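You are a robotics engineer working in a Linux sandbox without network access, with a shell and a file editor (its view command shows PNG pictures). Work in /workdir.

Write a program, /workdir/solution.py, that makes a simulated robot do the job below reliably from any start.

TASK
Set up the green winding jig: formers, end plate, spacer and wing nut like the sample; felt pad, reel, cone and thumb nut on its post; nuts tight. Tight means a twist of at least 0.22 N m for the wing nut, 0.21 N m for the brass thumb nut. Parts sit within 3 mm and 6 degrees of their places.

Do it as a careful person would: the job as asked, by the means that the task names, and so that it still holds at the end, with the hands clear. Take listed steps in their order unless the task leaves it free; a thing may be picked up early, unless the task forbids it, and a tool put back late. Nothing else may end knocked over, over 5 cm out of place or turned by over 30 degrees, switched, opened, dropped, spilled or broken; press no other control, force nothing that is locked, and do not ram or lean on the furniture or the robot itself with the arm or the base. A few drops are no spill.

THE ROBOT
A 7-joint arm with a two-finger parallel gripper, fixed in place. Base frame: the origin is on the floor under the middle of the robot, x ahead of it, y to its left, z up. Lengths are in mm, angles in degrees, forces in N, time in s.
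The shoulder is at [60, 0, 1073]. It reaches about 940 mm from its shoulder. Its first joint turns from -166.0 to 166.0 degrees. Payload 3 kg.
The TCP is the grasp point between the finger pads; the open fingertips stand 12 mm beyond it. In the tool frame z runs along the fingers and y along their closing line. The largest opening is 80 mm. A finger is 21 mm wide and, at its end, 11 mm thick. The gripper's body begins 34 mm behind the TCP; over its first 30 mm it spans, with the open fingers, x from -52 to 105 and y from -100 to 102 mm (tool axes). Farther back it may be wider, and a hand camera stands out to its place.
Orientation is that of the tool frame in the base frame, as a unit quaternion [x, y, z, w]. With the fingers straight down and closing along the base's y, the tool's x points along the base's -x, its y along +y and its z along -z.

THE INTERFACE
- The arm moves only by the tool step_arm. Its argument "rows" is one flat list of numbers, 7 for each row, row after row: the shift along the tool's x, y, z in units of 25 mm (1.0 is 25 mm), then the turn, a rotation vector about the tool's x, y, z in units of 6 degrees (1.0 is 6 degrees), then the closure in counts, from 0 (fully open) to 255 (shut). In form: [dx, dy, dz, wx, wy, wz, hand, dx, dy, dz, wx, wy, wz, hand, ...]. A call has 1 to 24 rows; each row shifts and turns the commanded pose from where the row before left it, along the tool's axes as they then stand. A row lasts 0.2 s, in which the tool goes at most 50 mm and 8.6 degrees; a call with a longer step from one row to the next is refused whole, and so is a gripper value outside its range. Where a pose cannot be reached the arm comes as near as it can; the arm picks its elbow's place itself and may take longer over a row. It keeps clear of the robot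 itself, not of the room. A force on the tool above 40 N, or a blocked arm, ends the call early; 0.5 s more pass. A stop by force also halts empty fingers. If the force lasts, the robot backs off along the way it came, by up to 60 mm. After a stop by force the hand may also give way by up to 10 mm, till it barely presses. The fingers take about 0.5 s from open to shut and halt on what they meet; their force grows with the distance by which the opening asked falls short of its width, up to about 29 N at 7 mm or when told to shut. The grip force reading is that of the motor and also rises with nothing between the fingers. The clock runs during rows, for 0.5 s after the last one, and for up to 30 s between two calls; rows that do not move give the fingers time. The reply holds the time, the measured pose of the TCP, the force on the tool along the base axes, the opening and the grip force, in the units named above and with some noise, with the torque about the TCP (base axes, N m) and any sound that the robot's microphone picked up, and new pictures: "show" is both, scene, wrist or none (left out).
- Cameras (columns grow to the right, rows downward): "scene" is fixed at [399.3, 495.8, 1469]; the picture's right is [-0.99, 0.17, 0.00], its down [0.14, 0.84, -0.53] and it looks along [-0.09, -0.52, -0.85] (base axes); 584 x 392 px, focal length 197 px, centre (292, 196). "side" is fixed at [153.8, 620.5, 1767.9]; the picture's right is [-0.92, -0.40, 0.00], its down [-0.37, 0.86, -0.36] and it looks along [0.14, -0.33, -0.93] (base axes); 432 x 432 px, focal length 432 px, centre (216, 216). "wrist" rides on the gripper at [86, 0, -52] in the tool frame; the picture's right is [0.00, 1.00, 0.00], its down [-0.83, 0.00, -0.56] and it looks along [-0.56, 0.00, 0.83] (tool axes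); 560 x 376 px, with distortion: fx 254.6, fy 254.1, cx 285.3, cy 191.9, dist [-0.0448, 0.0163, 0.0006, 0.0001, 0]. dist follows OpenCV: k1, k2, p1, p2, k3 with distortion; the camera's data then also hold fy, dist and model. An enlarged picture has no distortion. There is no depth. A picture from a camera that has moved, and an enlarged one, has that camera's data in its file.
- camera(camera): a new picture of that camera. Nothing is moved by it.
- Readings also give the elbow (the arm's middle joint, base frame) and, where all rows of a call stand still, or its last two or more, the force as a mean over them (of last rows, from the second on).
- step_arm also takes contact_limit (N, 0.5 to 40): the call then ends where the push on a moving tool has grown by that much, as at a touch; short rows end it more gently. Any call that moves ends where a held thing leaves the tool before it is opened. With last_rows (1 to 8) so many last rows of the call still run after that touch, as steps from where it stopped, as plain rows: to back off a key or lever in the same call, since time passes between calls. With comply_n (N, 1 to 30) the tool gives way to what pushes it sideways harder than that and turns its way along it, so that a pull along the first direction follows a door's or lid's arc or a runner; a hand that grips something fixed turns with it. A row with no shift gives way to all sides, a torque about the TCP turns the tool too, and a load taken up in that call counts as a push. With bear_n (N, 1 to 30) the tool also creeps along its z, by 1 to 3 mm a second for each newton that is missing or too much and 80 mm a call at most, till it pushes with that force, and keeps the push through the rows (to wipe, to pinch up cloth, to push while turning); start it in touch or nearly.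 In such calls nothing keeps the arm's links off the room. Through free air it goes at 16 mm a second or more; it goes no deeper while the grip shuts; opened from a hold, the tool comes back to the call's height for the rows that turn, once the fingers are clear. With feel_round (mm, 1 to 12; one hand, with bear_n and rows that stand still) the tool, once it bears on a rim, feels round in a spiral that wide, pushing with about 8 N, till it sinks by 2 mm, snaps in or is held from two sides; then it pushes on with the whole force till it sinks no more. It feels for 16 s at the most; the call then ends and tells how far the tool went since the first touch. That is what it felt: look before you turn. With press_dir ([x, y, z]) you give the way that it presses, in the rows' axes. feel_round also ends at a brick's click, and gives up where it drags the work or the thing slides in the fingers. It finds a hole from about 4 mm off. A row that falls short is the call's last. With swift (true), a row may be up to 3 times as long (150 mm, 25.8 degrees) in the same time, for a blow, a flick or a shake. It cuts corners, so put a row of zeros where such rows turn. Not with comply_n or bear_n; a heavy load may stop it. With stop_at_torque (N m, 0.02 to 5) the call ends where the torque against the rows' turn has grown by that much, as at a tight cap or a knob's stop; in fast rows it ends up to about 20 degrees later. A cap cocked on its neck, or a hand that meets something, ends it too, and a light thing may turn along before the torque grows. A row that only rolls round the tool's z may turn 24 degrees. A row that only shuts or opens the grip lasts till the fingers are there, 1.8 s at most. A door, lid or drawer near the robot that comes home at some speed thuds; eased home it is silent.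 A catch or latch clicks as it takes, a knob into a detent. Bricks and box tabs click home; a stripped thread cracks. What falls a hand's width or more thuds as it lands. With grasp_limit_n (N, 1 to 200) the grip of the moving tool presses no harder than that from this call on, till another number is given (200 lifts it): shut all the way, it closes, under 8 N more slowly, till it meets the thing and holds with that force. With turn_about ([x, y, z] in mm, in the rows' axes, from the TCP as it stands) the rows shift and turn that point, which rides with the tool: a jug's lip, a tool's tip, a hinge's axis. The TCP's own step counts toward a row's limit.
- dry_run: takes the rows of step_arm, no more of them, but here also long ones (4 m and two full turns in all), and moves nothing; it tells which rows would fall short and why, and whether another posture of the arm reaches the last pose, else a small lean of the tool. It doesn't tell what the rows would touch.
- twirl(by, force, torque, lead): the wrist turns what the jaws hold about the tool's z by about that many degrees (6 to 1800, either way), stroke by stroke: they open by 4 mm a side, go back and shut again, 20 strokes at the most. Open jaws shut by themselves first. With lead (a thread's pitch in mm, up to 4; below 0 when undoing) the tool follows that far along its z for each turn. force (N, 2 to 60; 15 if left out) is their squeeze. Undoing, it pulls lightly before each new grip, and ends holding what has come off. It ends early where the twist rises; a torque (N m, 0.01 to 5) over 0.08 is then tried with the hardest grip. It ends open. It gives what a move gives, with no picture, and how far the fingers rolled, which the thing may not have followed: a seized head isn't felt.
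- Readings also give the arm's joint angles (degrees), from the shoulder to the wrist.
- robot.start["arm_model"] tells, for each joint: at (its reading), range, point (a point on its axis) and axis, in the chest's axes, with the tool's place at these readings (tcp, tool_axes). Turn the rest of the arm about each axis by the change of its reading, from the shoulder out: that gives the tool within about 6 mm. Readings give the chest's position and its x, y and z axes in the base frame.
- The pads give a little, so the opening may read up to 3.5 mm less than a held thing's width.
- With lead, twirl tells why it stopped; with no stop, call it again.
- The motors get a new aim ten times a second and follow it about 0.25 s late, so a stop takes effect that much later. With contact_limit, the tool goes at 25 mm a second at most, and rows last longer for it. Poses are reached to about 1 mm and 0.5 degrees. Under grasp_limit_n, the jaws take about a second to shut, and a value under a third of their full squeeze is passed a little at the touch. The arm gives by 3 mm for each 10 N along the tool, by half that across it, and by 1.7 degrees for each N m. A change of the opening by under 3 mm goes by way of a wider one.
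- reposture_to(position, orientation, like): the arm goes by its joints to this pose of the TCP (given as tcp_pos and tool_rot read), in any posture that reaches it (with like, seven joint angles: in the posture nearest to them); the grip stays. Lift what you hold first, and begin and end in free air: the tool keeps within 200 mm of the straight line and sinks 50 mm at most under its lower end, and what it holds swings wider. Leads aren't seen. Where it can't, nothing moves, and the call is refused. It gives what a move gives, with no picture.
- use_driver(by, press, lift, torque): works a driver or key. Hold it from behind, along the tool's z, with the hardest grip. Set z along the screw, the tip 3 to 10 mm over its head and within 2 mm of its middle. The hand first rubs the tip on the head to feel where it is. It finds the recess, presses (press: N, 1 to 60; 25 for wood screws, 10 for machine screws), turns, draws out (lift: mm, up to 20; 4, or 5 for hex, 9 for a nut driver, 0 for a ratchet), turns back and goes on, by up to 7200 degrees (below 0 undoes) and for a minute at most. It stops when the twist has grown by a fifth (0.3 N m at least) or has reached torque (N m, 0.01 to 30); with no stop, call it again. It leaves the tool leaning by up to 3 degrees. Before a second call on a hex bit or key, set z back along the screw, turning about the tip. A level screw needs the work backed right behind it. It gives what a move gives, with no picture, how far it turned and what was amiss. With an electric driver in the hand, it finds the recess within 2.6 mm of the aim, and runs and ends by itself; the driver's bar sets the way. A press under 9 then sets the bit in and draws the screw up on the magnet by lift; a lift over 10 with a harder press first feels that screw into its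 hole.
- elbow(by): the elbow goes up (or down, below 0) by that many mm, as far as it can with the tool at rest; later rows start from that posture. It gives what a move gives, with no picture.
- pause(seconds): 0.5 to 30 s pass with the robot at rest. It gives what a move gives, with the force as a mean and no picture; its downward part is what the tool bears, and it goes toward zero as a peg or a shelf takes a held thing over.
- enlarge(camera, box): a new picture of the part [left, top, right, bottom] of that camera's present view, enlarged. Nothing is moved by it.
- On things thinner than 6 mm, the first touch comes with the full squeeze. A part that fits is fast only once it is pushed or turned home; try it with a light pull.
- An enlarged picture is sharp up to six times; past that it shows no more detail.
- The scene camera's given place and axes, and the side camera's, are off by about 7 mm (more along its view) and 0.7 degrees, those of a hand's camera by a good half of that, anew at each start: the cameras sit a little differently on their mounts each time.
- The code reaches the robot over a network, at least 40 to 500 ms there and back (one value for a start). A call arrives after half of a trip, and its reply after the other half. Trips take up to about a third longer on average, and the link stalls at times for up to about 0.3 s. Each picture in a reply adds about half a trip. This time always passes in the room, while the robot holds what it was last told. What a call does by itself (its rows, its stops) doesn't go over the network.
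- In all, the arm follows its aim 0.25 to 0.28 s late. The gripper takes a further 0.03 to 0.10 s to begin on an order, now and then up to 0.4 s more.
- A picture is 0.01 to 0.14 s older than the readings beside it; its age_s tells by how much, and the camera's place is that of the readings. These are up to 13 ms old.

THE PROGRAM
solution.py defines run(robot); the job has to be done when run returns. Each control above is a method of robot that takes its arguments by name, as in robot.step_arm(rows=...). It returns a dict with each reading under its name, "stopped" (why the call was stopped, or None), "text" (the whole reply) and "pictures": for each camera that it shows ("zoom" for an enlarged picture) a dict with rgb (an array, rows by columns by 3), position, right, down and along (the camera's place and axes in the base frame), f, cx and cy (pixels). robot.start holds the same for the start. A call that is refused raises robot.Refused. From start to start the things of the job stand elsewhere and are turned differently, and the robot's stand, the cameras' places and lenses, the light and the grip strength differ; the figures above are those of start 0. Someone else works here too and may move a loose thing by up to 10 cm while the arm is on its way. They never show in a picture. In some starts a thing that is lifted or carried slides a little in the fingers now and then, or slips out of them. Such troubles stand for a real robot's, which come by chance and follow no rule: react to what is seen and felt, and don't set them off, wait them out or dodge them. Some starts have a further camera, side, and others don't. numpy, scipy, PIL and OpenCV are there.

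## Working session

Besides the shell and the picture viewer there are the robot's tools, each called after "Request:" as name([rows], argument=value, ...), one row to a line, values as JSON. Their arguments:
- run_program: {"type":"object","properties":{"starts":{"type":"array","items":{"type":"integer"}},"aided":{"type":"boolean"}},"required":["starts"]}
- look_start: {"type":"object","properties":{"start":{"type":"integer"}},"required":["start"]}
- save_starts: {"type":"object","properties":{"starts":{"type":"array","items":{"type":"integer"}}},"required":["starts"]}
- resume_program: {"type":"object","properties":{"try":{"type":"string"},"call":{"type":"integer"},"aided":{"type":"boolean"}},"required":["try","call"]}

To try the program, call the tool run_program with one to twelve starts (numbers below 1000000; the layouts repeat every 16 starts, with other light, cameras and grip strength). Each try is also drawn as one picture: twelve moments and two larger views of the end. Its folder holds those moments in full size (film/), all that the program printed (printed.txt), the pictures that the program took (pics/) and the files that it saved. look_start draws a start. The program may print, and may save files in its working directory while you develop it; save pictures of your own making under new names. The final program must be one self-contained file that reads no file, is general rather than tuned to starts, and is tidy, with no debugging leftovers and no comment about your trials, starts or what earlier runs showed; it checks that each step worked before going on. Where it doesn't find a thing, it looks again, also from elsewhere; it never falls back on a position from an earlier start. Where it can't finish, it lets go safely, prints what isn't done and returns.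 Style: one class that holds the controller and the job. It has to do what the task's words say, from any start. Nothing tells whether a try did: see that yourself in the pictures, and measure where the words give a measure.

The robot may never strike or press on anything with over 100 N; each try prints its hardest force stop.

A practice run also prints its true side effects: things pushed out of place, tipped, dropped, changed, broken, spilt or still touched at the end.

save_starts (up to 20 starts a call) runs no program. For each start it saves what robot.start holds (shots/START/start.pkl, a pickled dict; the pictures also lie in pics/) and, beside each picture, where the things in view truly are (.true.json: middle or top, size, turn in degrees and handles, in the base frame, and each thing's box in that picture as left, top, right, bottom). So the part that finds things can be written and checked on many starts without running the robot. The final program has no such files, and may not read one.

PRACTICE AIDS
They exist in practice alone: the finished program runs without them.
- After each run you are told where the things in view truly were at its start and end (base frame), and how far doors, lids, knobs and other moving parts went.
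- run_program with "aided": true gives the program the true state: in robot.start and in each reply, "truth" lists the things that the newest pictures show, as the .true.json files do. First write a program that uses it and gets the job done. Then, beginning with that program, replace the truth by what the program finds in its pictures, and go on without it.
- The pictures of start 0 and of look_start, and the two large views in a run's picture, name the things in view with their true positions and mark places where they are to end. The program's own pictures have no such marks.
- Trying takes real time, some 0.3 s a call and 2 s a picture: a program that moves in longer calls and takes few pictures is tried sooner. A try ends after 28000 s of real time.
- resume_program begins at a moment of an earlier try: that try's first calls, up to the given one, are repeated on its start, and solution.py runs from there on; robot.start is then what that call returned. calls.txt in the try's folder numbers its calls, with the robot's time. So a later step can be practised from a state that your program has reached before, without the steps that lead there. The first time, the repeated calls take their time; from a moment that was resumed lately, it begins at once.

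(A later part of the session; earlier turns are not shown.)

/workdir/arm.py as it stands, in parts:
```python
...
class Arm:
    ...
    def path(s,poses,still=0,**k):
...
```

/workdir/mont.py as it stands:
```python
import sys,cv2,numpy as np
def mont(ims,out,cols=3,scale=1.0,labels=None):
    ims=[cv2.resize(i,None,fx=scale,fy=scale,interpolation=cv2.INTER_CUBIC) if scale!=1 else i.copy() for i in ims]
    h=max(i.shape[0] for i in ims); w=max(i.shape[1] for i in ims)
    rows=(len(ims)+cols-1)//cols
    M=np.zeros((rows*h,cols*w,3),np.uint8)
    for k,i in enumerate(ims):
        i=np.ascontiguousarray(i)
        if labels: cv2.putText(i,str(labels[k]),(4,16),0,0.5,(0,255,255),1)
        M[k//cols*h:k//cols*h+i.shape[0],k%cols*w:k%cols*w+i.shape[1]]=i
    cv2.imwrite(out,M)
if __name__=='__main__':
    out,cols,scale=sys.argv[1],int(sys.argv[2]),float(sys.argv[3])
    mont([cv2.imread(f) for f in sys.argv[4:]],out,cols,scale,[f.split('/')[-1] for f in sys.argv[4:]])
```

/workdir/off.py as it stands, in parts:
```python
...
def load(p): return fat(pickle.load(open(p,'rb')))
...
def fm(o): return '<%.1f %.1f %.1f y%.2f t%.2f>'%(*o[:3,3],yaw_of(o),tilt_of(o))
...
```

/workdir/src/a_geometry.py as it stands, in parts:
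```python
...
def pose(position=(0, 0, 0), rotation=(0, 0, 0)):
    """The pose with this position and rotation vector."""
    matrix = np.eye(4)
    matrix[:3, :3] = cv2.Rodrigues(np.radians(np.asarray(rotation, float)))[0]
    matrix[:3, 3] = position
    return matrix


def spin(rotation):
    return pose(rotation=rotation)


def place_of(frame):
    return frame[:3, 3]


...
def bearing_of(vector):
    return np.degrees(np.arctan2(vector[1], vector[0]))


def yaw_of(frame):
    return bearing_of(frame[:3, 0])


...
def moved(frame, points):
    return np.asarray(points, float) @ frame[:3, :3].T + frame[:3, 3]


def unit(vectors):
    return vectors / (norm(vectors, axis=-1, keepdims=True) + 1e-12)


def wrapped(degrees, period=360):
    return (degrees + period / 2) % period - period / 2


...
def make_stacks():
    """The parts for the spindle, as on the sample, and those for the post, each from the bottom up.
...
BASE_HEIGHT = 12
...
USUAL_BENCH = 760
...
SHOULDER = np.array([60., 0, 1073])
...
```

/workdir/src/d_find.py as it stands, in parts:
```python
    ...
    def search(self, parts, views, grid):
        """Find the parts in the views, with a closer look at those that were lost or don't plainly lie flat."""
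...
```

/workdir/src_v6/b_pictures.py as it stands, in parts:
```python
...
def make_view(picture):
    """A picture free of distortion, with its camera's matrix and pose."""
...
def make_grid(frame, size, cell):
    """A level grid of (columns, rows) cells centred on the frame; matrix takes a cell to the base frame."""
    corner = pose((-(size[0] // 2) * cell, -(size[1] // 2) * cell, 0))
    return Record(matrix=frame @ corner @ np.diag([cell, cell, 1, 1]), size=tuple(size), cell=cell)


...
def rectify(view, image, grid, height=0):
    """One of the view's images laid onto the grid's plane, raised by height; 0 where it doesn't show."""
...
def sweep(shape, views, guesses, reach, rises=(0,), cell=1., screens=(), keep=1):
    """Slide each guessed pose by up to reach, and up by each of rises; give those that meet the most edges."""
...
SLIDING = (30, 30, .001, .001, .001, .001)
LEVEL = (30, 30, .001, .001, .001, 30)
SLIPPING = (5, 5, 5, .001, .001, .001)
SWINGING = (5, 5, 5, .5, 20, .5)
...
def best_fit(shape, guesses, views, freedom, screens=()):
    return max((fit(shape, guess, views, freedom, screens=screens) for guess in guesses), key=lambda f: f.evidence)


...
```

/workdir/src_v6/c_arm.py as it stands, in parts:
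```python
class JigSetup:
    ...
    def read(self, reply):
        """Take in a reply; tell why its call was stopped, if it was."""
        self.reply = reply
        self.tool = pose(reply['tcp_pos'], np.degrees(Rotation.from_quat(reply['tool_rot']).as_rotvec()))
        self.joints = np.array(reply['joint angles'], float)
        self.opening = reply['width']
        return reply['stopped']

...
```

```bash
cd /workdir && cat > holdtest.py <<'EOF'
# offline test of the wing nut's hold measurement on saved views
exec(open('/workdir/off.py').read())
import re
from multiprocessing import Pool
part=make_stacks()[0][-1]
cases=[]
for d in sorted(glob.glob('/workdir/runs/0[3-9]*_start*')):
    if not os.path.exists(d+'/log.txt'): continue
    L=open(d+'/log.txt').read().split('\n'); cur=None
    for i,l in enumerate(L):
        m=re.search(r'> pick_up (.*?) *$',l)
        if m: cur=m.group(1); hold=None
        m=re.search(r'< choose .*hold=<(\S+) (\S+) (\S+) y(\S+) t(\S+)>',l)
        if m: hold=list(map(float,m.groups()))
        if '> measure_hold' in l and cur=='wing nut' and hold and hold[4]<1:
            m=re.search(r'fit \[view(\d+)\]',L[i+2])
            if m and os.path.exists(d+'/v%03d.pkl'%int(m.group(1))): cases.append((d,int(m.group(1)),hold))
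def measure(view,frame,stages):
    pivot,best=pose(moved(frame,part.grip*Z)),None
    for turns,rises,freedom,lead in stages:
        guesses=[pivot@spin(t)@inv(pivot)@frame for t in turns]
        guesses=sweep(part.shape,[view],guesses,9,rises,cell=.6,keep=3)
        found=best_fit(part.shape,guesses+[frame],[view],freedom)
        best=found if not best or found.support>best.support+lead else best
    return best
O=[0*Z]; P=[p*Y for p in range(-48,49,6)]; W=[p*Z for p in range(-36,37,6)]
OLD=[(O,[0],SLIDING,0),(O,range(-9,5),SLIPPING,.04),(P,range(-9,5),SWINGING,.08)]
NEW=[(W,[0],LEVEL,0),(W,range(-9,5),(5,5,5,.001,.001,20),.04),(P,range(-9,5),SWINGING,.08)]
def one(c):
    d,n,h=c; S=load(d+'/v%03d.pkl'%n); v=S['view']; up=spin(180*X); v.frame=up@inv(S['tool'])@v.frame
    frame=pose((h[0],-h[1],-h[2]),h[3]*Z)
    return [measure(v,frame,s) for s in (OLD,NEW)]
if __name__=='__main__':
    print(len(cases))
    with Pool(8) as p: R=p.map(one,cases)
    pickle.dump((cases,R),open('/workdir/tmp/hold.pkl','wb'))
    for c,(o,n) in zip(cases,R):
        dd=norm((place_of(o.frame)-place_of(n.frame))[:2])
        if dd>.7 or n.support<.7 or abs(wrapped(yaw_of(n.frame),90))>4: print(c[0][-13:],c[1],c[2][:4],fm(o.frame),'%.2f'%o.support,'|',fm(n.frame),'%.2f'%n.support,'d %.1f'%dd)
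    print(np.percentile([o.support for o,n in R],[5,25,50,75]),np.percentile([n.support for o,n in R],[5,25,50,75]))
EOF
nproc; time python3 holdtest.py
```

```text
2
70
/048_start142 76 [0.0, -0.0, 13.5, -0.0] <1.3 0.7 -13.5 y-0.00 t0.00> 0.57 | <1.3 0.3 -13.5 y-2.69 t0.00> 0.61 d 0.5
s/055_start38 59 [0.0, 0.0, 13.5, -0.0] <0.6 1.4 -13.5 y0.00 t0.00> 0.70 | <0.5 0.2 -13.5 y-6.51 t0.00> 0.85 d 1.2
s/055_start82 77 [0.0, 0.0, 13.5, -0.0] <-0.8 0.6 -15.4 y-0.00 t0.00> 0.88 | <1.9 0.7 -13.5 y-0.72 t0.00> 0.84 d 2.7
/059_start186 63 [-0.0, 0.0, 13.5, 0.0] <-1.5 2.4 -13.5 y0.00 t0.00> 0.68 | <-1.3 0.7 -13.5 y-7.83 t0.00> 0.89 d 1.8
/060_start183 61 [0.0, 0.0, 13.5, 0.0] <2.9 3.0 -13.5 y0.00 t0.00> 0.58 | <2.0 1.2 -13.5 y-8.47 t0.00> 0.81 d 2.0
/060_start187 56 [0.0, 0.0, 13.5, 180.0] <1.1 1.6 -13.5 y180.00 t0.00> 0.80 | <-0.4 1.6 -14.6 y179.20 t0.00> 0.85 d 1.6
/060_start188 55 [-0.0, 0.0, 13.5, -0.0] <-0.4 1.9 -13.5 y0.00 t0.00> 0.66 | <0.0 0.1 -13.5 y-9.47 t0.00> 0.85 d 1.8
/060_start190 66 [-0.0, 0.0, 13.5, 180.0] <1.4 0.3 -13.5 y180.00 t0.00> 0.72 | <1.7 -0.6 -13.5 y172.17 t0.00> 0.86 d 1.0
/063_start184 52 [0.0, 0.0, 13.5, 0.0] <-2.6 2.0 -17.0 y-1.41 t0.77> 0.74 | <2.1 0.9 -13.5 y-9.60 t0.00> 0.86 d 4.9
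[0.69 0.82 0.84 0.86] [0.81 0.84 0.86 0.87]
real	0m23.653s
user	0m41.782s
sys	0m1.499s
```

```bash
cd /workdir && sed -i 's/^O=\[0\*Z\].*/O=[0*Z]; P=[p*Y for p in range(-48,49,6)]; W=[p*Z for p in range(-30,31,2)]/; s/^NEW=.*/NEW=[(W,[0],SLIDING,0),(W,range(-9,5),SLIPPING,.04),(P,range(-9,5),SWINGING,.08)]/' holdtest.py && time python3 holdtest.py; python3 sm.py runs/063_start215; grep -n "above 40\|40 N\|force on the tool" runs/063_start215/log.txt | grep -v "as much as was ask" | cut -c1-250
```

```text
70
/048_start141 60 [0.0, 0.0, 13.5, 0.0] <0.5 -0.2 -13.5 y-0.00 t0.00> 0.86 | <-0.5 -0.1 -14.2 y-0.00 t0.00> 0.88 d 1.0
/048_start142 76 [0.0, -0.0, 13.5, -0.0] <1.3 0.7 -13.5 y-0.00 t0.00> 0.57 | <-0.9 -1.9 -13.5 y2.00 t0.00> 0.58 d 3.4
s/055_start38 59 [0.0, 0.0, 13.5, -0.0] <0.6 1.4 -13.5 y0.00 t0.00> 0.70 | <0.5 0.2 -13.5 y-6.00 t0.00> 0.84 d 1.2
/059_start183 125 [-0.0, 0.0, 13.5, 0.0] <-0.9 0.4 -13.5 y-0.00 t0.00> 0.82 | <0.6 0.5 -12.5 y-0.45 t0.13> 0.85 d 1.5
/059_start186 63 [-0.0, 0.0, 13.5, 0.0] <-1.5 2.4 -13.5 y0.00 t0.00> 0.68 | <-1.3 0.7 -13.5 y-8.00 t0.00> 0.88 d 1.8
/060_start183 61 [0.0, 0.0, 13.5, 0.0] <2.9 3.0 -13.5 y0.00 t0.00> 0.58 | <2.0 1.2 -13.5 y-8.00 t0.00> 0.81 d 2.0
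/060_start188 55 [-0.0, 0.0, 13.5, -0.0] <-0.4 1.9 -13.5 y0.00 t0.00> 0.66 | <0.0 0.1 -13.5 y-10.00 t0.00> 0.83 d 1.9
/060_start190 66 [-0.0, 0.0, 13.5, 180.0] <1.4 0.3 -13.5 y180.00 t0.00> 0.72 | <1.7 -0.7 -13.5 y172.00 t0.00> 0.86 d 1.0
/063_start184 52 [0.0, 0.0, 13.5, 0.0] <-2.6 2.0 -17.0 y-1.41 t0.77> 0.74 | <2.1 1.0 -13.5 y-10.00 t0.00> 0.85 d 4.9
/063_start208 66 [-0.0, -0.0, 13.5, 0.0] <-0.8 -0.8 -13.5 y0.00 t0.00> 0.86 | <0.3 -0.8 -12.8 y0.13 t0.08> 0.87 d 1.1
[0.69 0.82 0.84 0.86] [0.78 0.83 0.86 0.87]
start215 survey |clear p(thumbnut) x set_down |largeforme p f |largeforme p |smallforme p f |smallforme p |endplate p f |space p f |wingnut p x set_down p run_down |feltpad p f |reel p |cone p |thumbnut p run_down ||T wingnut |wingnut |wingnut ||T thumbnut |thumbnut |thumbnut END real 1094 cpu 39
8:         #2 repo 0  t5 <-160.7 582.1 1080.5 y9.6 t15.9> F [0.4, 0.1, 0.5] Tz 0.01 w 80.1 0.1 q [108, 16, 8, 95, -17, 76, -68] the force on the tool passed its limit at 40 N (the readings are from  
real	0m27.009s
user	0m50.709s
sys	0m1.387s
```

```bash
cd /workdir && cat src/c_arm.py
```

```text
class JigSetup:
    """The arm's controller and the job."""

    def __init__(self, robot):
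        self.robot = robot
        self.chain = Record(**{key: np.array(value, float) for key, value in robot.start['arm_model'].items()})
        self.chest = np.array(robot.start['chest position'], float)
        self.read(robot.start)
        self.aim, self.closure, self.snags = self.tool, 0, 0
        self.mount, self.white = np.eye(4), np.ones(3, np.float32)
        self.bench, self.surveys = USUAL_BENCH, 0
        self.jig = self.grid = self.clutter = self.worktop = None
        self.stacks = make_stacks()
        self.parts = [part for stack in self.stacks for part in stack]
        self.held = None
        self.to_do = ([f'mounting the {part.name}' for part in self.parts]
                      + [f'tightening the {stack[-1].name}' for stack in self.stacks])

    # ------------------------------------------------------------ the arm

    def read(self, reply):
        """Take in a reply; tell why its call was stopped, if it was."""
        self.reply = reply
        self.tool = pose(reply['tcp_pos'], np.degrees(Rotation.from_quat(reply['tool_rot']).as_rotvec()))
        self.joints = np.array(reply['joint angles'], float)
        self.opening = reply['width']
        return reply['stopped']

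    def forward(self, joints):
        """The tool's pose at these joint angles, and a point and the direction of each joint's axis."""
        frame, points, axes = pose(self.chest), [], []
        for point, axis, change in zip(self.chain.point, unit(self.chain.axis), joints - self.chain.at):
            points.append(moved(frame, point))
            axes.append(frame[:3, :3] @ axis)
            frame = frame @ pose(point, axis * change) @ pose(-point)
        tool = pose(self.chain.tcp)
        tool[:3, :3] = self.chain.tool_axes.T
        return frame @ tool, np.array(points), np.array(axes)

    def posture(self, target, spare=15):
        """Joint angles with the elbow up that reach the target with the wrist spare from its stops; or None."""
        bearing = bearing_of(place_of(target) - SHOULDER)
        joints = np.array([bearing, 25, 0, 100, 0, 55, bearing + 180 - yaw_of(target)])
        low, high = self.chain.range.T
        for _ in range(25):
            tool, points, axes = self.forward(joints)
            error = np.append(place_of(target) - place_of(tool), 4 * rotation_of(target @ inv(tool)))
            if norm(error) < 1:
                joints[6] = wrapped(joints[6] - (low[6] + high[6]) / 2) + (low[6] + high[6]) / 2
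                return joints if low[6] + spare < joints[6] < high[6] - spare else None
            rates = np.hstack([np.radians(np.cross(axes, place_of(tool) - points)), 4 * axes]).T
            rates[:, 2] *= .3
            step = rates.T @ np.linalg.solve(rates @ rates.T + .1 * np.eye(6), error) * [1, 1, .3, 1, 1, 1, 1]
            joints += step * min(1, 25 / np.abs(step).max())
            joints[:6] = np.clip(joints[:6], low[:6] + [3, 3, 3, 30, 3, 5], high[:6] - 3)
        return None

    def forearm(self, target):
        """Points all over the wrist and the near half of the forearm, with the tool at a target within reach."""
        _, points, axes = self.forward(self.posture(target))
        centres = points[5] + np.outer((0, 70, 140), unit(points[3] - points[5]))
        return np.vstack([centre + WRIST_SKIN for centre in (*centres, points[5] + 88 * axes[5])])

    def overhead(self, target):
        """The pose at travel height above the target."""
        return raised(target, max(0, self.bench + TRAVEL_HEIGHT - target[2, 3]))

    def reaches(self, target):
        """Whether the arm gets to the target and to above it, with the hand's body clear of the bench."""
        return body_of(target)[:, 2].min() > self.bench + 2 and all(
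            self.posture(tool) is not None for tool in (target, self.overhead(target)))

    def row(self, shift=(0, 0, 0), turn=(0, 0, 0)):
        return np.array([*np.divide(shift, 25), *np.divide(turn, 6), self.closure])

    def send(self, rows, **options):
        """Run rows and keep track of the commanded pose; tell why they ended early, if they did."""
        for first in range(0, len(rows), 24):
            batch = rows[first:first + 24]
            stopped = self.read(self.robot.step_arm(rows=np.ravel(batch).tolist(), show='none', **options))
            for row in batch:
                self.aim = self.aim @ pose(25 * row[:3], 6 * row[3:6])
            if 'bear_n' in options:
                self.aim = raised(self.aim, self.tool[2, 3] - self.aim[2, 3])
            if stopped or not is_near(self.tool, self.aim, 12, 7):
                self.aim = self.tool
                return stopped or 'the arm fell short'
        return None

    def follow(self, waypoints, pace=45, **options):
        """Go through the poses in straight lines, by at most pace a row; tell why that was stopped, if it was."""
        rows, here = [], self.aim
        for there in waypoints:
            change = inv(here) @ there
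            shift, turn = place_of(change), rotation_of(change)
            count = int(max(norm(shift) / pace, norm(turn) / 8)) + 1
            rows += [self.row(moved(spin(-turn * i / count), shift / count), turn / count) for i in range(count)]
            here = there
        return self.send(rows, **options)

    def lower(self, target):
        """Go down to the target or to a touch that is felt twice; tell how far above the target that is."""
        stopped = self.follow([target], pace=5, contact_limit=4)
        if 'force' in str(stopped) and self.tool[2, 3] > target[2, 3] + 1.5:
            self.follow([target], pace=5, contact_limit=4)
        return self.tool[2, 3] - target[2, 3]

    def rise(self):
        """Go straight up to travel height; tell if nothing held the hand back."""
        low = self.tool[2, 3] < self.bench + TRAVEL_HEIGHT - 15
        caught = low and 'force' in str(self.follow([raised(self.aim, 8), self.overhead(self.aim)]))
        self.snags = self.snags + 1 if caught else 0
        return not caught

    def swing(self, target):
        """Rise and go above the target by the joints, which also puts the elbow up; tell if that went through."""
        if self.snags > 2:
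            raise RuntimeError('the hand is caught on something')
        target = self.overhead(target)
        joints = self.posture(target, spare=8)
        if joints is None or not self.rise():
            return False
        try:
            stopped = self.read(self.robot.reposture_to(
                position=place_of(target).tolist(), orientation=Rotation.from_matrix(target[:3, :3]).as_quat().tolist(),
                like=joints.tolist()))
        except self.robot.Refused:
            return False
        self.aim = self.tool if stopped else target
        return not stopped

    def set_jaws(self, opening):
        self.closure = int(np.clip(round((80 - opening) / 80 * 255), 0, 255))
        self.send([self.row()])

    # ------------------------------------------------------------ taking pictures

    def picture(self, centre=None, span=None):
        """The hand camera's view, or an enlarged one that shows span to each side of a point."""
        if centre is None:
            reply = self.robot.camera(camera='wrist')
        else:
            whole = self.robot.start['pictures']['wrist']
            camera, limits = self.tool @ CAMERA @ self.mount, np.array(whole['rgb'].shape[1::-1])
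            spot = pixels(np.array([[whole['f'], 0, whole['cx']], [0, whole['f'], whole['cy']], Z]), camera, centre)
            half = max(span * whole['f'] / norm(centre - place_of(camera)), 31) * np.array([1.3, 1])
            half = np.minimum(half, limits / 2)
            spot = np.clip(spot, half, limits - half)
            reply = self.robot.enlarge(camera='wrist', box=[int(side) for side in (*spot - half, *spot + half)])
        view = self.corrected(make_view(next(iter(reply['pictures'].values()))))
        slack = (6 if self.clutter is None else 1) * np.array(list(product((-1, 1), repeat=3)))
        for solid in fingers(self.opening):
            corners = (np.vstack(solid)[:, None] + slack).reshape(-1, 3)
            cover(view.clear, pixels(view.lens, view.frame, moved(self.tool, corners)), 0)
        return view

    def corrected(self, view):
        """The view with the camera's measured mount, and its colours as shares of the bench's."""
        view.frame, view.rgb = view.frame @ self.mount, view.rgb / self.white
        return view

    def sight(self, point, distance, turn, lean):
        """Bring the camera to this distance from the point, turned from the way outward; tell if it got there."""
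        tool = pointing_down((0, 0, 0), bearing_of(point - SHOULDER) + turn, lean)
        return self.swing(pose(point - moved(tool, place_of(CAMERA) + distance * moved(spin(-20 * Y), Z))) @ tool)

    def view_from_above(self, spots, height=330):
        """Whole pictures straight down onto each of the spots, or as near to them as the arm gets."""
        views, visited = [], []
        self.set_jaws(80)
        for spot in spots:
            outward = (spot - SHOULDER)[:2]
            spot = np.append(SHOULDER[:2] + unit(outward) * np.clip(norm(outward), 340, 770), self.bench)
            if all(norm(spot - other) > 80 for other in visited) and self.sight(spot, height, -90, 20):
                visited.append(spot)
                views.append(self.picture())
        return views

    def view_round(self, point, span, stations, count):
        """Up to count enlarged pictures of the point, from those stations (turn, lean) that the arm gets to."""
        views = []
        for turn, lean in stations:
            if len(views) < count and self.sight(point, 300, turn, lean):
                views.append(self.picture(point, span))
        return views

    def survey(self):
        """Pictures of all the bench round the jig, each time from somewhat other places."""
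        self.surveys += 1
        shift = moved(spin(137 * self.surveys * Z), 60 * X) * (self.surveys > 1)
        return self.view_from_above([moved(self.jig, shift + (x, y, 0)) for i, x in enumerate(np.linspace(280, -600, 6))
                                     for y in (130, -50, -230)[::(-1) ** i]])
```

```bash
cd /workdir && sed -n 1,40p runs/063_start215/log.txt | cut -c1-330; ls runs/063_start215/pics | head; ls runs/063_start215/film | head -20; grep -l "passed its limit" runs/*/log.txt | wc -l; grep -m1 -n "repo.*passed its limit" runs/*/log.txt | cut -c1-200
```

```text
 > run  
   > work  
     > find_jig  
       = spot_jig  <-163.0 615.7 760.0 y98.5 t0.0>
       > view_from_above [[-163.0, 615.7, 760.0]] 380 
         #1 step 1  t1 <408.6 -178.0 1082.9 y180.0 t0.0> F [0.0, 0.0, 0.9] Tz -0.07 w 80.1 0.1 q [-23, -28, -4, 145, -2, 63, -25]  
           err [0.0, 0.0, 0.0] [0.0, -0.1, 0.0]
         #2 repo 0  t5 <-160.7 582.1 1080.5 y9.6 t15.9> F [0.4, 0.1, 0.5] Tz 0.01 w 80.1 0.1 q [108, 16, 8, 95, -17, 76, -68] the force on the tool passed its limit at 40 N (the readings are from  
       < view_from_above [] cpu 0.0 real 5
       = spot_jig  <498.0 -340.5 760.0 y45.0 t0.0>
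       > view_from_above [[498.0, -340.5, 760.0]] 380 
         #3 step 1  t6 <-159.9 582.7 1079.6 y9.7 t16.2> F [1.7, -0.5, 0.5] Tz 0.0 w 80.1 0.1 q [108, 17, 8, 94, -18, 76, -68]  
           err [0.8, 0.6, -0.9] [-0.3, -0.4, -0.0]
         #4 repo 0  t11 <536.2 -291.1 1061.9 y-127.8 t20.0> F [0.4, -0.8, -0.9] Tz -0.03 w 80.1 0.0 q [-21, 5, -5, 114, -21, 67, -69]  
           err [-0.5, -0.4, 0.2] [0.2, 0.2, -0.0]
       < view_from_above [view1] cpu 0.0 real 13
       = spot_jig  <499.5 -339.0 760.0 y45.0 t0.0>
       = sweep  [<499.5 -339.0 760.0 y45.0 t0.0>]
       = fit [view1] {frame=<499.2 -338.3 765.7 y45.4 t0.1> support=0.80 evidence=670.97}
       > view_round [499.2, -338.3, 815.7] 115 [[-90 -15] [-5 0] [-5 45] [-180 0] [100 -10] [100 45]] 6 
         #6 repo 0  t13 <453.2 -398.3 1033.0 y-127.5 t15.1> F [-0.7, -0.1, -0.1] Tz 0.0 w 80.1 0.1 q [-46, 6, -4, 116, 17, 62, -111]  
           err [0.1, -0.1, -0.4] [0.2, 0.1, 0.2]
         #8 repo 0  t16 <511.9 -349.4 1045.1 y-42.6 t0.2> F [0.0, -0.3, 0.6] Tz -0.03 w 80.1 0.0 q [-40, 5, 3, 116, 0, 59, -175]  
           err [0.5, 0.1, -0.5] [-0.1, 0.1, 0.0]
         #10 repo 0  t21 <486.3 -328.2 1045.8 y142.4 t0.2> F [-0.1, 0.0, 0.5] Tz -0.02 w 80.1 0.1 q [-35, 0, -3, 123, 0, 58, 0]  
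           err [0.2, -0.0, 0.2] [0.1, -0.1, 0.0]
         #12 repo 0  t24 <525.4 -288.4 1039.3 y62.4 t10.1> F [0.4, -0.6, 0.2] Tz 0.01 w 80.1 0.0 q [-29, 2, 0, 122, -12, 57, 95]  
           err [0.1, 0.0, 0.1] [-0.1, -0.0, 0.0]
         #14 repo 0  t27 <428.9 -471.6 1004.6 y62.4 t45.1> F [-0.1, 0.4, 0.4] Tz 0.04 w 80.1 0.0 q [-62, 28, -2, 91, 36, 91, 44]  
           err [-0.4, 0.4, -0.4] [0.0, -0.1, -0.1]
       < view_round [view2 view3 view4 view5 view6] cpu 0.3 real 34
       > survey  
         > view_from_above [[603.0, -47.6, 765.7] [731.3, -173.9, 765.7] [859.6, -300.2, 765.7] [736.1, -425.6, 765.7] [607.8, -299.3, 765.7] [479.6, -173.0, 765.7] [356.1, -298.4, 765.7] ..18] 
           #16 step 1  t28 <429.1 -471.9 1005.3 y62.2 t45.1> F [-0.7, 0.0, 0.5] Tz -0.01 w 80.1 0.1 q [-62, 28, -2, 91, 36, 91, 44]  
             err [-0.2, 0.1, 0.3] [0.1, -0.0, -0.2]
           #17 repo 0  t31 <608.7 15.6 1011.9 y-94.8 t19.8> F [0.3, -0.1, -0.1] Tz 0.01 w 80.1 0.1 q [4, 6, 3, 120, -23, 60, -66]  
             err [0.2, 0.4, 0.2] [0.2, -0.1, 0.3]
           #19 repo 0  t33 <747.4 -113.1 1011.9 y-104.3 t20.1> F [0.7, 0.3, 0.6] Tz -0.01 w 80.1 0.1 q [-3, 32, -2, 83, -20, 70, -73]  
             err [0.3, -0.2, 0.2] [-0.1, -0.1, 0.3]
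           #21 repo 0  t35 <802.7 -211.4 1012.4 y-110.5 t20.0> F [-0.6, -0.7, 1.0] Tz 0.0 w 80.1 0.1 q [-9, 53, -4, 48, -16, 83, -79]  
000_scene.json
000_scene.png
000_side.json
000_side.png
000_wrist.json
000_wrist.png
007_wrist.json
007_wrist.png
009_zoom.json
009_zoom.png
00_0s.png
01_27s.png
02_62s.png
03_102s.png
04_132s.png
05_190s.png
06_236s.png
07_329s.png
08_408s.png
09_506s.png
10_696s.png
11_759s.png
14
runs/023_start12/log.txt:71:       #52 repo 0  t84 <-65.4 -546.5 1120.2 y159.9 t19.8> F [2.5, 5.2, 0.5] Tz 0.04 w 80.0 0.0 q [-88, 3, -8, 108, -20, 75, -71] the force on the tool passed its limit at 4
runs/063_start215/log.txt:8:         #2 repo 0  t5 <-160.7 582.1 1080.5 y9.6 t15.9> F [0.4, 0.1, 0.5] Tz 0.01 w 80.1 0.1 q [108, 16, 8, 95, -17, 76, -68] the force on the tool passed its limit at 40 N
```

```bash
cd /workdir && python3 - <<'EOF'
import cv2, numpy as np, json
d='runs/063_start215/'
a=cv2.imread(d+'pics/000_scene.png'); b=cv2.imread(d+'pics/000_side.png'); c=cv2.imread(d+'film/00_0s.png')
print(open(d+'pics/000_scene.json').read()); print(open(d+'pics/000_side.json').read()); print(c.shape)
H=600
ims=[cv2.resize(i,(int(i.shape[1]*H/i.shape[0]),H),interpolation=cv2.INTER_CUBIC) for i in (a,b)]
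top=np.hstack(ims)
c=cv2.resize(c,(top.shape[1]*2//3,int(c.shape[0]*top.shape[1]*2/3/c.shape[1])))
c=np.pad(c,((0,0),(0,top.shape[1]-c.shape[1]),(0,0)))
cv2.imwrite('tmp/vv.png',np.vstack([top,c]))
EOF
sed -n 1,6p runs/063_start215/calls.txt | cut -c1-700; grep -H "= spot_jig" runs/0[3-9]*/log.txt | awk -F: '{if(seen[$1]++==0) first[$1]=$2; else if (seen[$1]==2) second[$1]=$2} END{for(k in first) print k, first[k], second[k]}' | python3 -c "
import sys,re
n=0
for l in sys.stdin:
    v=re.findall(r'<(\S+) (\S+)',l); n+=1
    if len(v)<2 or abs(float(v[0][0])-float(v[1][0]))+abs(float(v[0][1])-float(v[1][1]))>40: print(l.strip())
print(n)"
```

```text
{"position": [53.4, -646.7, 1309.3], "right": [0.7001, -0.7141, 0.0], "down": [-0.5862, -0.5747, -0.5711], "along": [0.4078, 0.3998, -0.8209], "f": 195.7, "cx": 292.0, "cy": 196.0, "age_s": 0.104}
{"position": [26.9, -645.2, 1767.8], "right": [0.6032, -0.7976, 0.0], "down": [-0.7422, -0.5614, -0.366], "along": [0.2919, 0.2208, -0.9306], "f": 418.3, "cx": 216.0, "cy": 216.0, "age_s": 0.118}
(400, 640, 3)
1 0.9 s step_arm
2 5.3 s reposture_to
3 6.2 s step_arm
4 10.8 s reposture_to
5 10.9 s camera
6 13.0 s reposture_to
runs/063_start215/log.txt        = spot_jig  <-163.0 615.7 760.0 y98.5 t0.0>        = spot_jig  <498.0 -340.5 760.0 y45.0 t0.0>
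runs/062_start3/log.txt    = spot_jig  <437.7 431.3 760.0 y135.7 t0.0>    = spot_jig  <446.3 464.3 760.0 y135.0 t0.0>
runs/060_start82/log.txt        = spot_jig  <679.5 28.5 760.0 y90.0 t0.0>        = spot_jig  <691.5 64.5 760.0 y90.0 t0.0>
runs/041_start126/log.txt        = spot_jig  <509.3 -345.7 760.0 y45.0 t0.0>        = spot_jig  <532.5 -375.0 760.0 y45.0 t0.0>
runs/031_start50/log.txt        = spot_jig  <660.0 76.5 760.0 y90.0 t0.0>        = spot_jig  <693.0 64.5 760.0 y90.0 t0.0>
runs/038_start96/log.txt        = spot_jig  <204.8 599.2 760.0 y135.0 t0.0>        = spot_jig  <197.2 564.8 760.0 y135.0 t0.0>
runs/034_start86/log.txt        = spot_jig  <252.1 479.6 760.0 y73.1 t0.0>        = spot_jig  <306.4 458.2 760.0 y135.7 t0.0>
runs/063_start82/log.txt        = spot_jig  <679.5 28.5 760.0 y90.0 t0.0>        = spot_jig  <691.5 64.5 760.0 y90.0 t0.0>
runs/048_start146/log.txt        = spot_jig  <664.5 52.5 760.0 y90.0 t0.0>        = spot_jig  <691.5 66.0 760.0 y90.0 t0.0>
runs/059_start179/log.txt        = spot_jig  <447.0 469.5 760.0 y135.0 t0.0>        = spot_jig  <461.3 438.8 760.0 y135.0 t0.0>
runs/034_start82/log.txt        = spot_jig  <679.5 28.5 760.0 y90.0 t0.0>        = spot_jig  <691.5 64.5 760.0 y90.0 t0.0>
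runs/055_start82/log.txt        = spot_jig  <679.5 28.5 760.0 y90.0 t0.0>        = spot_jig  <691.5 64.5 760.0 y90.0 t0.0>
runs/055_start126/log.txt        = spot_jig  <509.3 -345.7 760.0 y45.0 t0.0>        = spot_jig  <534.0 -373.5 760.0 y45.0 t0.0>
runs/059_start82/log.txt        = spot_jig  <679.5 28.5 760.0 y90.0 t0.0>        = spot_jig  <691.5 64.5 760.0 y90.0 t0.0>
runs/055_start96/log.txt        = spot_jig  <204.8 599.2 760.0 y135.0 t0.0>        = spot_jig  <198.0 565.5 760.0 y135.0 t0.0>
runs/039_start96/log.txt    = spot_jig  <204.8 599.2 760.0 y135.0 t0.0>    = spot_jig  <198.0 565.5 760.0 y135.0 t0.0>
runs/037_start82/log.txt    = spot_jig  <679.5 28.5 760.0 y90.0 t0.0>    = spot_jig  <691.5 64.5 760.0 y90.0 t0.0>
runs/030_start43/log.txt        = spot_jig  <148.5 476.7 760.0 y134.0 t0.0>        = spot_jig  <124.5 493.5 760.0 y135.0 t0.0>
142
```

View /workdir/tmp/vv.png

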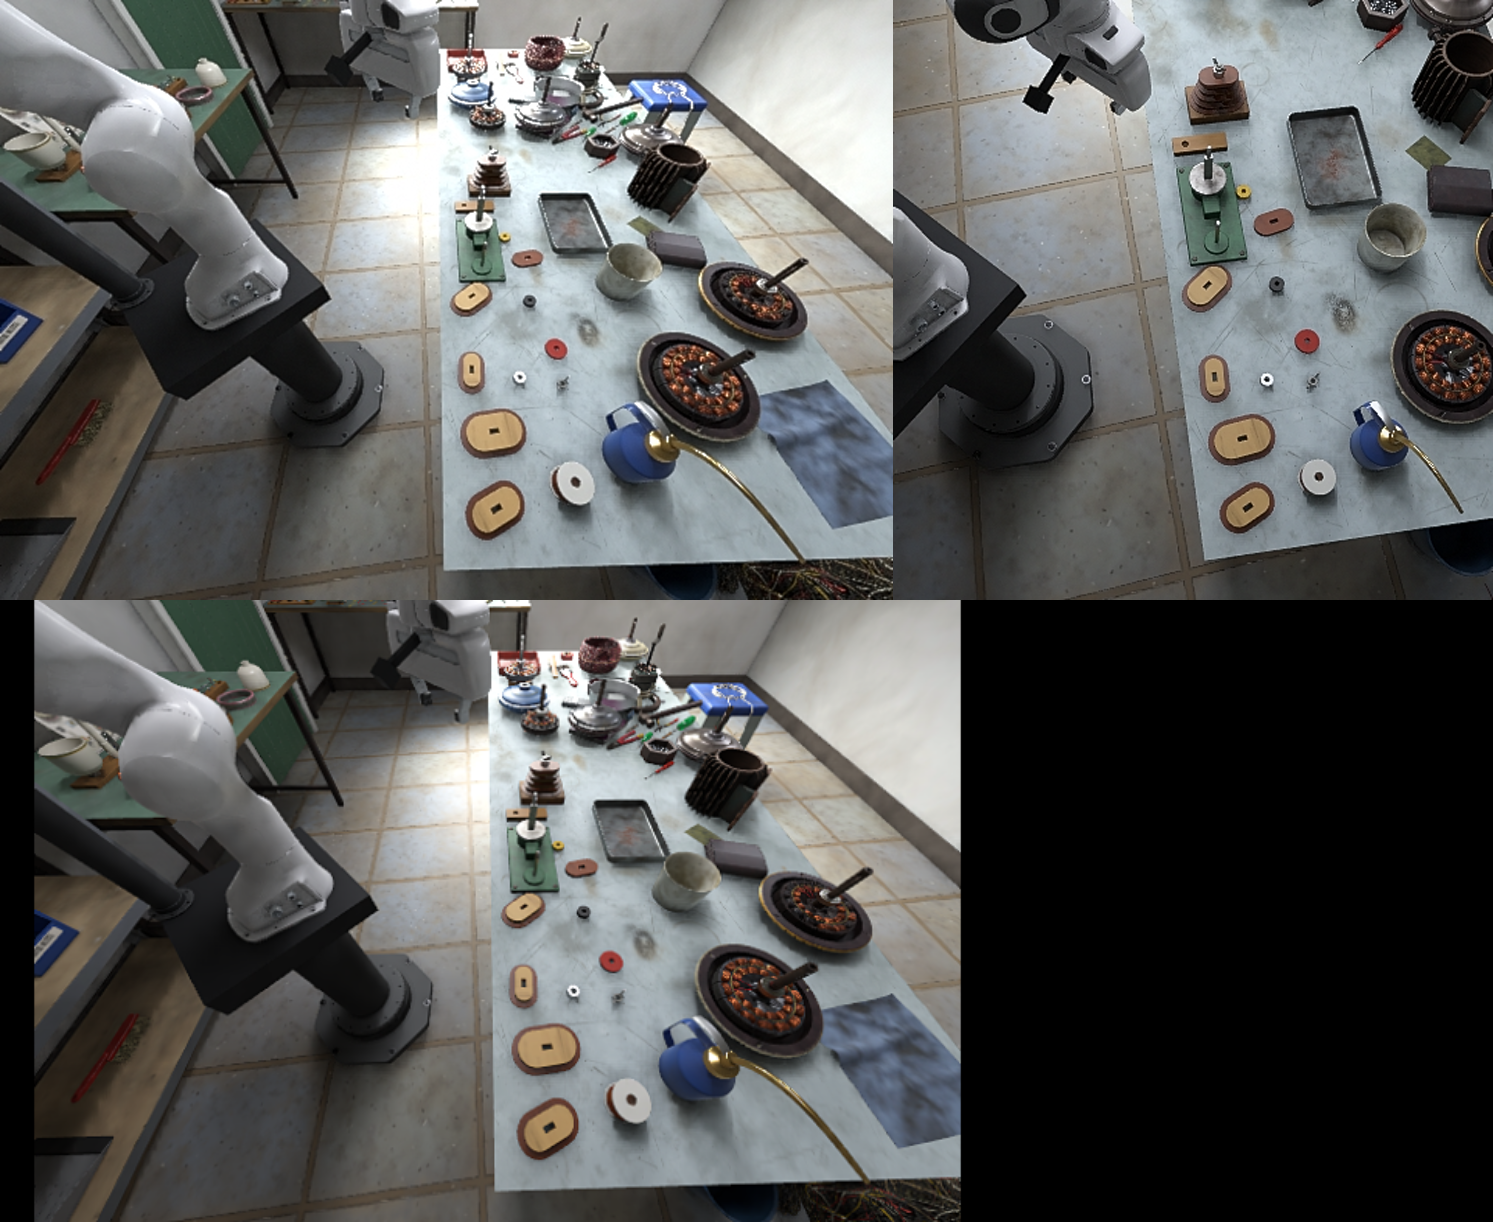

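```bash
cd /workdir && ls shots | wc -l; ls shots | tr '\n' ' '; ls shots/1 shots/1/pics; python3 - <<'EOF'
import pickle,json,glob
s=pickle.load(open('shots/1/start.pkl','rb')); print(s.keys()); print(s['pictures'].keys())
print([ (t['name'],t.get('middle') or t.get('top')) for t in (lambda j: j if isinstance(j,list) else j.get('things',j))(json.load(open(glob.glob('shots/1/pics/*scene.true.json')[0])))][:5])
EOF
```

```text
16
0 1 10 11 12 13 14 15 2 3 4 5 6 7 8 9 shots/1:
pics
start.pkl

shots/1/pics:
000_scene.json
000_scene.png
000_scene.true.json
000_side.json
000_side.png
000_side.true.json
000_wrist.json
000_wrist.png
000_wrist.true.json
dict_keys(['stopped', 'text', 'clock', 'tcp_pos', 'tool_rot', 'ft_force', 'torque', 'width', 'finger_force', 'joint angles', 'elbow', 'chest position', 'chest axes', 'pictures', 'arm_model'])
dict_keys(['scene', 'wrist', 'side'])
[('largest former', None), ('large former', None), ('small former', None), ('smallest former', None), ('end plate', None)]
```

Request:
save_starts(starts=[215,199,231,247,263,279,295,311,327,343,300,301,302,303,304,305,306,307,308,309])

```text
shots/215: start.pkl, pics/000_scene.true.json, pics/000_wrist.true.json, pics/000_side.true.json
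shots/199: start.pkl, pics/000_scene.true.json, pics/000_wrist.true.json, pics/000_side.true.json
shots/231: start.pkl, pics/000_scene.true.json, pics/000_wrist.true.json, pics/000_side.true.json
shots/247: start.pkl, pics/000_scene.true.json, pics/000_wrist.true.json, pics/000_side.true.json
shots/263: start.pkl, pics/000_scene.true.json, pics/000_wrist.true.json, pics/000_side.true.json
shots/279: start.pkl, pics/000_scene.true.json, pics/000_wrist.true.json, pics/000_side.true.json
shots/295: start.pkl, pics/000_scene.true.json, pics/000_wrist.true.json, pics/000_side.true.json
shots/311: start.pkl, pics/000_scene.true.json, pics/000_wrist.true.json, pics/000_side.true.json
shots/327: start.pkl, pics/000_scene.true.json, pics/000_wrist.true.json, pics/000_side.true.json
shots/343: start.pkl, pics/000_scene.true.json, pics/000_wrist.true.json, pics/000_side.true.json
shots/300: start.pkl, pics/000_scene.true.json, pics/000_wrist.true.json, pics/000_side.true.json
shots/301: start.pkl, pics/000_scene.true.json, pics/000_wrist.true.json, pics/000_side.true.json
shots/302: start.pkl, pics/000_scene.true.json, pics/000_wrist.true.json, pics/000_side.true.json
shots/303: start.pkl, pics/000_scene.true.json, pics/000_wrist.true.json, pics/000_side.true.json
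shots/304: start.pkl, pics/000_scene.true.json, pics/000_wrist.true.json, pics/000_side.true.json
shots/305: start.pkl, pics/000_scene.true.json, pics/000_wrist.true.json, pics/000_side.true.json
shots/306: start.pkl, pics/000_scene.true.json, pics/000_wrist.true.json, pics/000_side.true.json
shots/307: start.pkl, pics/000_scene.true.json, pics/000_wrist.true.json, pics/000_side.true.json
shots/308: start.pkl, pics/000_scene.true.json, pics/000_wrist.true.json, pics/000_side.true.json
shots/309: start.pkl, pics/000_scene.true.json, pics/000_wrist.true.json, pics/000_side.true.json
```

```bash
cd /workdir && cat > jigtest.py <<'EOF'
# candidates for the jig in the start pictures of all runs and shots
exec(open('/workdir/off.py').read())
import json,re
from multiprocessing import Pool
def pics(d):
    out={}
    for n in ('scene','wrist','side'):
        p=d+'/pics/000_%s'%n
        if os.path.exists(p+'.json'):
            j=json.load(open(p+'.json')); j['rgb']=cv2.imread(p+'.png')[:,:,::-1]; out[n]=j
    return out
D={}; TR={}
for d in sorted(glob.glob('/workdir/runs/0*_start*')):
    s=int(d.split('start')[-1])
    if os.path.exists(d+'/pics/000_scene.png') and os.path.exists(d+'/calls.txt') and s not in D and 'resum' not in open(d+'/calls.txt').read()[:300]:
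        if json.load(open(d+'/pics/000_scene.json')): D[s]=d
for d in glob.glob('/workdir/shots/*'):
    s=int(d.split('/')[-1]); D[s]=d
    if s<16:
        for f in glob.glob(d+'/pics/*.true.json'):
            j=json.load(open(f)); j=j if isinstance(j,list) else j.get('things',j)
            for t in j:
                if 'jig' in t['name'] and 'green' in t['name']: TR[s]=t
def cands(view):
    grid = make_grid(pose((SHOULDER[0], 0, USUAL_BENCH + BASE_HEIGHT)), (640, 640), 3)
    red, green, blue = np.moveaxis(rectify(view, view.rgb / np.median(view.rgb, (0, 1)) ** .5, grid), 2, 0)
    mask = (green > 1.2 * red + .1) & (green > 1.08 * blue + .1)
    mask = cv2.morphologyEx(cv2.morphologyEx(mask.astype(np.uint8), cv2.MORPH_OPEN, np.ones((3, 3))), cv2.MORPH_CLOSE, np.ones((9, 9)))
    for contour in cv2.findContours(mask, cv2.RETR_EXTERNAL, cv2.CHAIN_APPROX_SIMPLE)[0]:
        centre, sides, yaw = cv2.minAreaRect(contour)
        misfit = norm(np.sort(sides) * grid.cell - (109, 213))
        position = moved(grid.matrix, (*centre, -BASE_HEIGHT))
        if misfit < 150 and 250 < norm((position - SHOULDER)[:2]) < 880: yield misfit,position
def one(s):
    P=pics(D[s]); hand=np.array(P['wrist']['position']); out=[]
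    for n,p in P.items():
        v=make_view(p)
        for m,pos in cands(v):
            ax=np.degrees(np.arccos(unit(pos-place_of(v.frame))@v.frame[:3,2]))
            out.append((n,m,pos,norm((pos-hand)[:2]),ax,bearing_of(pos-SHOULDER),wrapped(bearing_of(pos-SHOULDER)-bearing_of(hand-SHOULDER))))
    return out,list(P)
if __name__=='__main__':
    print(len(D),TR.get(0))
    S=sorted(D,key=lambda s:(s%16,s))
    with Pool(2) as p: R=p.map(one,S)
    pickle.dump((S,R,TR),open('/workdir/tmp/jigc.pkl','wb'))
EOF
time python3 jigtest.py
```

```text
133 None
real	0m14.600s
user	0m15.399s
sys	0m4.454s
```

```bash
cd /workdir && python3 - <<'EOF'
import pickle,numpy as np,json,glob,re
S,R,_=pickle.load(open('tmp/jigc.pkl','rb'))
# true jig per layout from dev logs
T={}
for f in glob.glob('runs/0[3-9]*/log.txt'):
    m=re.search(r'= solve_mount +\[<(\S+) (\S+)',open(f).read())
    if m: T[int(f.split('start')[1].split('/')[0])%16]=np.array([float(m.group(1)),float(m.group(2))])
print(len(T))
tr=[];fa=[];miss=[]
for s,(out,names) in zip(S,R):
    got=set()
    for n,m,pos,dh,ax,b,db in out:
        ok=np.linalg.norm(pos[:2]-T[s%16])<90
        (tr if ok else fa).append((s,n,m,dh,ax,b,db))
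        if ok and m<110: got.add(n)
    if 'scene' not in got: miss.append((s,s%16,names,got))
for n in ('scene','wrist','side'):
    a=np.array([t[2:] for t in tr if t[1]==n and t[2]<110]); print(n,len(a)); print(np.percentile(a,[0,5,50,95,100],axis=0).round(0))
print('false'); 
for f in fa:
    if f[2]<125: print(f[0],f[0]%16,f[1],np.round(f[2:]))
print(miss)
print(sum('side' not in r[1] for r in R))
EOF
```

```text
16
scene 133
[[  1.  25.   2. -40. -40.]
 [  1. 117.   6. -39. -35.]
 [  5. 296.  21.  50.  11.]
 [ 50. 574.  37.  91.  71.]
 [ 81. 662.  50.  92.  85.]]
wrist 108
[[  1.  26.   1. -40. -41.]
 [  1.  93.   4. -39. -36.]
 [  4. 276.  23.  46.  -1.]
 [ 79. 601.  45.  90.  70.]
 [106. 652.  47.  93.  80.]]
side 124
[[  1.  22.   6. -42. -44.]
 [  1. 107.   7. -41. -35.]
 [ 14. 301.  12.  50.   8.]
 [ 86. 555.  15.  91.  68.]
 [109. 661.  17.  92.  86.]]
false
0 0 scene [  53. 1147.   48. -179.  173.]
144 0 scene [  61. 1055.   52. -178.  154.]
208 0 scene [  51. 1103.   51. -180.  161.]
113 1 scene [   7.  930.   40. -161.  121.]
305 1 scene [  98.  910.   40. -160.  147.]
82 2 scene [  87. 1165.   42.  151. -140.]
82 2 scene [  67. 1022.   42.  158. -133.]
98 2 scene [ 74. 927.  47. 116.  87.]
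98 2 scene [ 97. 857.  45. 111.  82.]
181 5 scene [  68.  859.   47. -164. -134.]
118 6 scene [  82.  904.   44. -169.   95.]
134 6 scene [  54.  927.   44. -172.  105.]
215 7 scene [ 39. 930.  52. 110. 144.]
231 7 scene [ 96. 937.  42. 105. 141.]
263 7 scene [  69. 1009.   48.  106.  142.]
295 7 scene [  34. 1010.   43.   70.  162.]
327 7 scene [ 95. 932.  53.  76.  93.]
120 8 scene [  47.  788.   44. -175.   98.]
120 8 scene [  92. 1086.   46. -160.  113.]
168 8 scene [ 117.  913.   34. -177.  129.]
200 8 scene [  37. 1014.   31. -172.  164.]
105 9 scene [  50.  941.   39. -163.  145.]
169 9 scene [ 82. 943.  44. 177.  94.]
185 9 scene [ 116.  843.   45. -164.  132.]
185 9 scene [ 116. 1135.   49. -152.  144.]
201 9 scene [  96. 1053.   52. -171. -161.]
90 10 side [ 95. 908.  35. 180. 121.]
138 10 scene [123. 866.  43. 173.  89.]
138 10 scene [ 76. 816.  41. 178.  95.]
11 11 scene [  50.  896.   35. -176.   80.]
139 11 scene [  23. 1084.   50. -174.  123.]
203 11 scene [  60. 1091.   50. -178.  108.]
140 12 scene [  72.  977.   42. -121.  115.]
140 12 scene [  66. 1117.   49. -131.  104.]
156 12 scene [  73.  940.   50. -122. -172.]
156 12 scene [ 107. 1165.   53. -110. -160.]
300 12 scene [  62. 1197.   40. -149.  141.]
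205 13 scene [  30.  975.   44. -163.  179.]
94 14 scene [ 52. 855.  48. 108. 141.]
142 14 scene [  70. 1205.   37.   74.  136.]
142 14 scene [ 108. 1272.   43.  108.  170.]
142 14 scene [  32. 1060.   38.  105.  167.]
95 15 scene [ 14. 908.  48. 139.  89.]
175 15 scene [121. 956.  50. 153. 103.]
303 15 scene [110. 819.  48. 123.  71.]
[]
0
```

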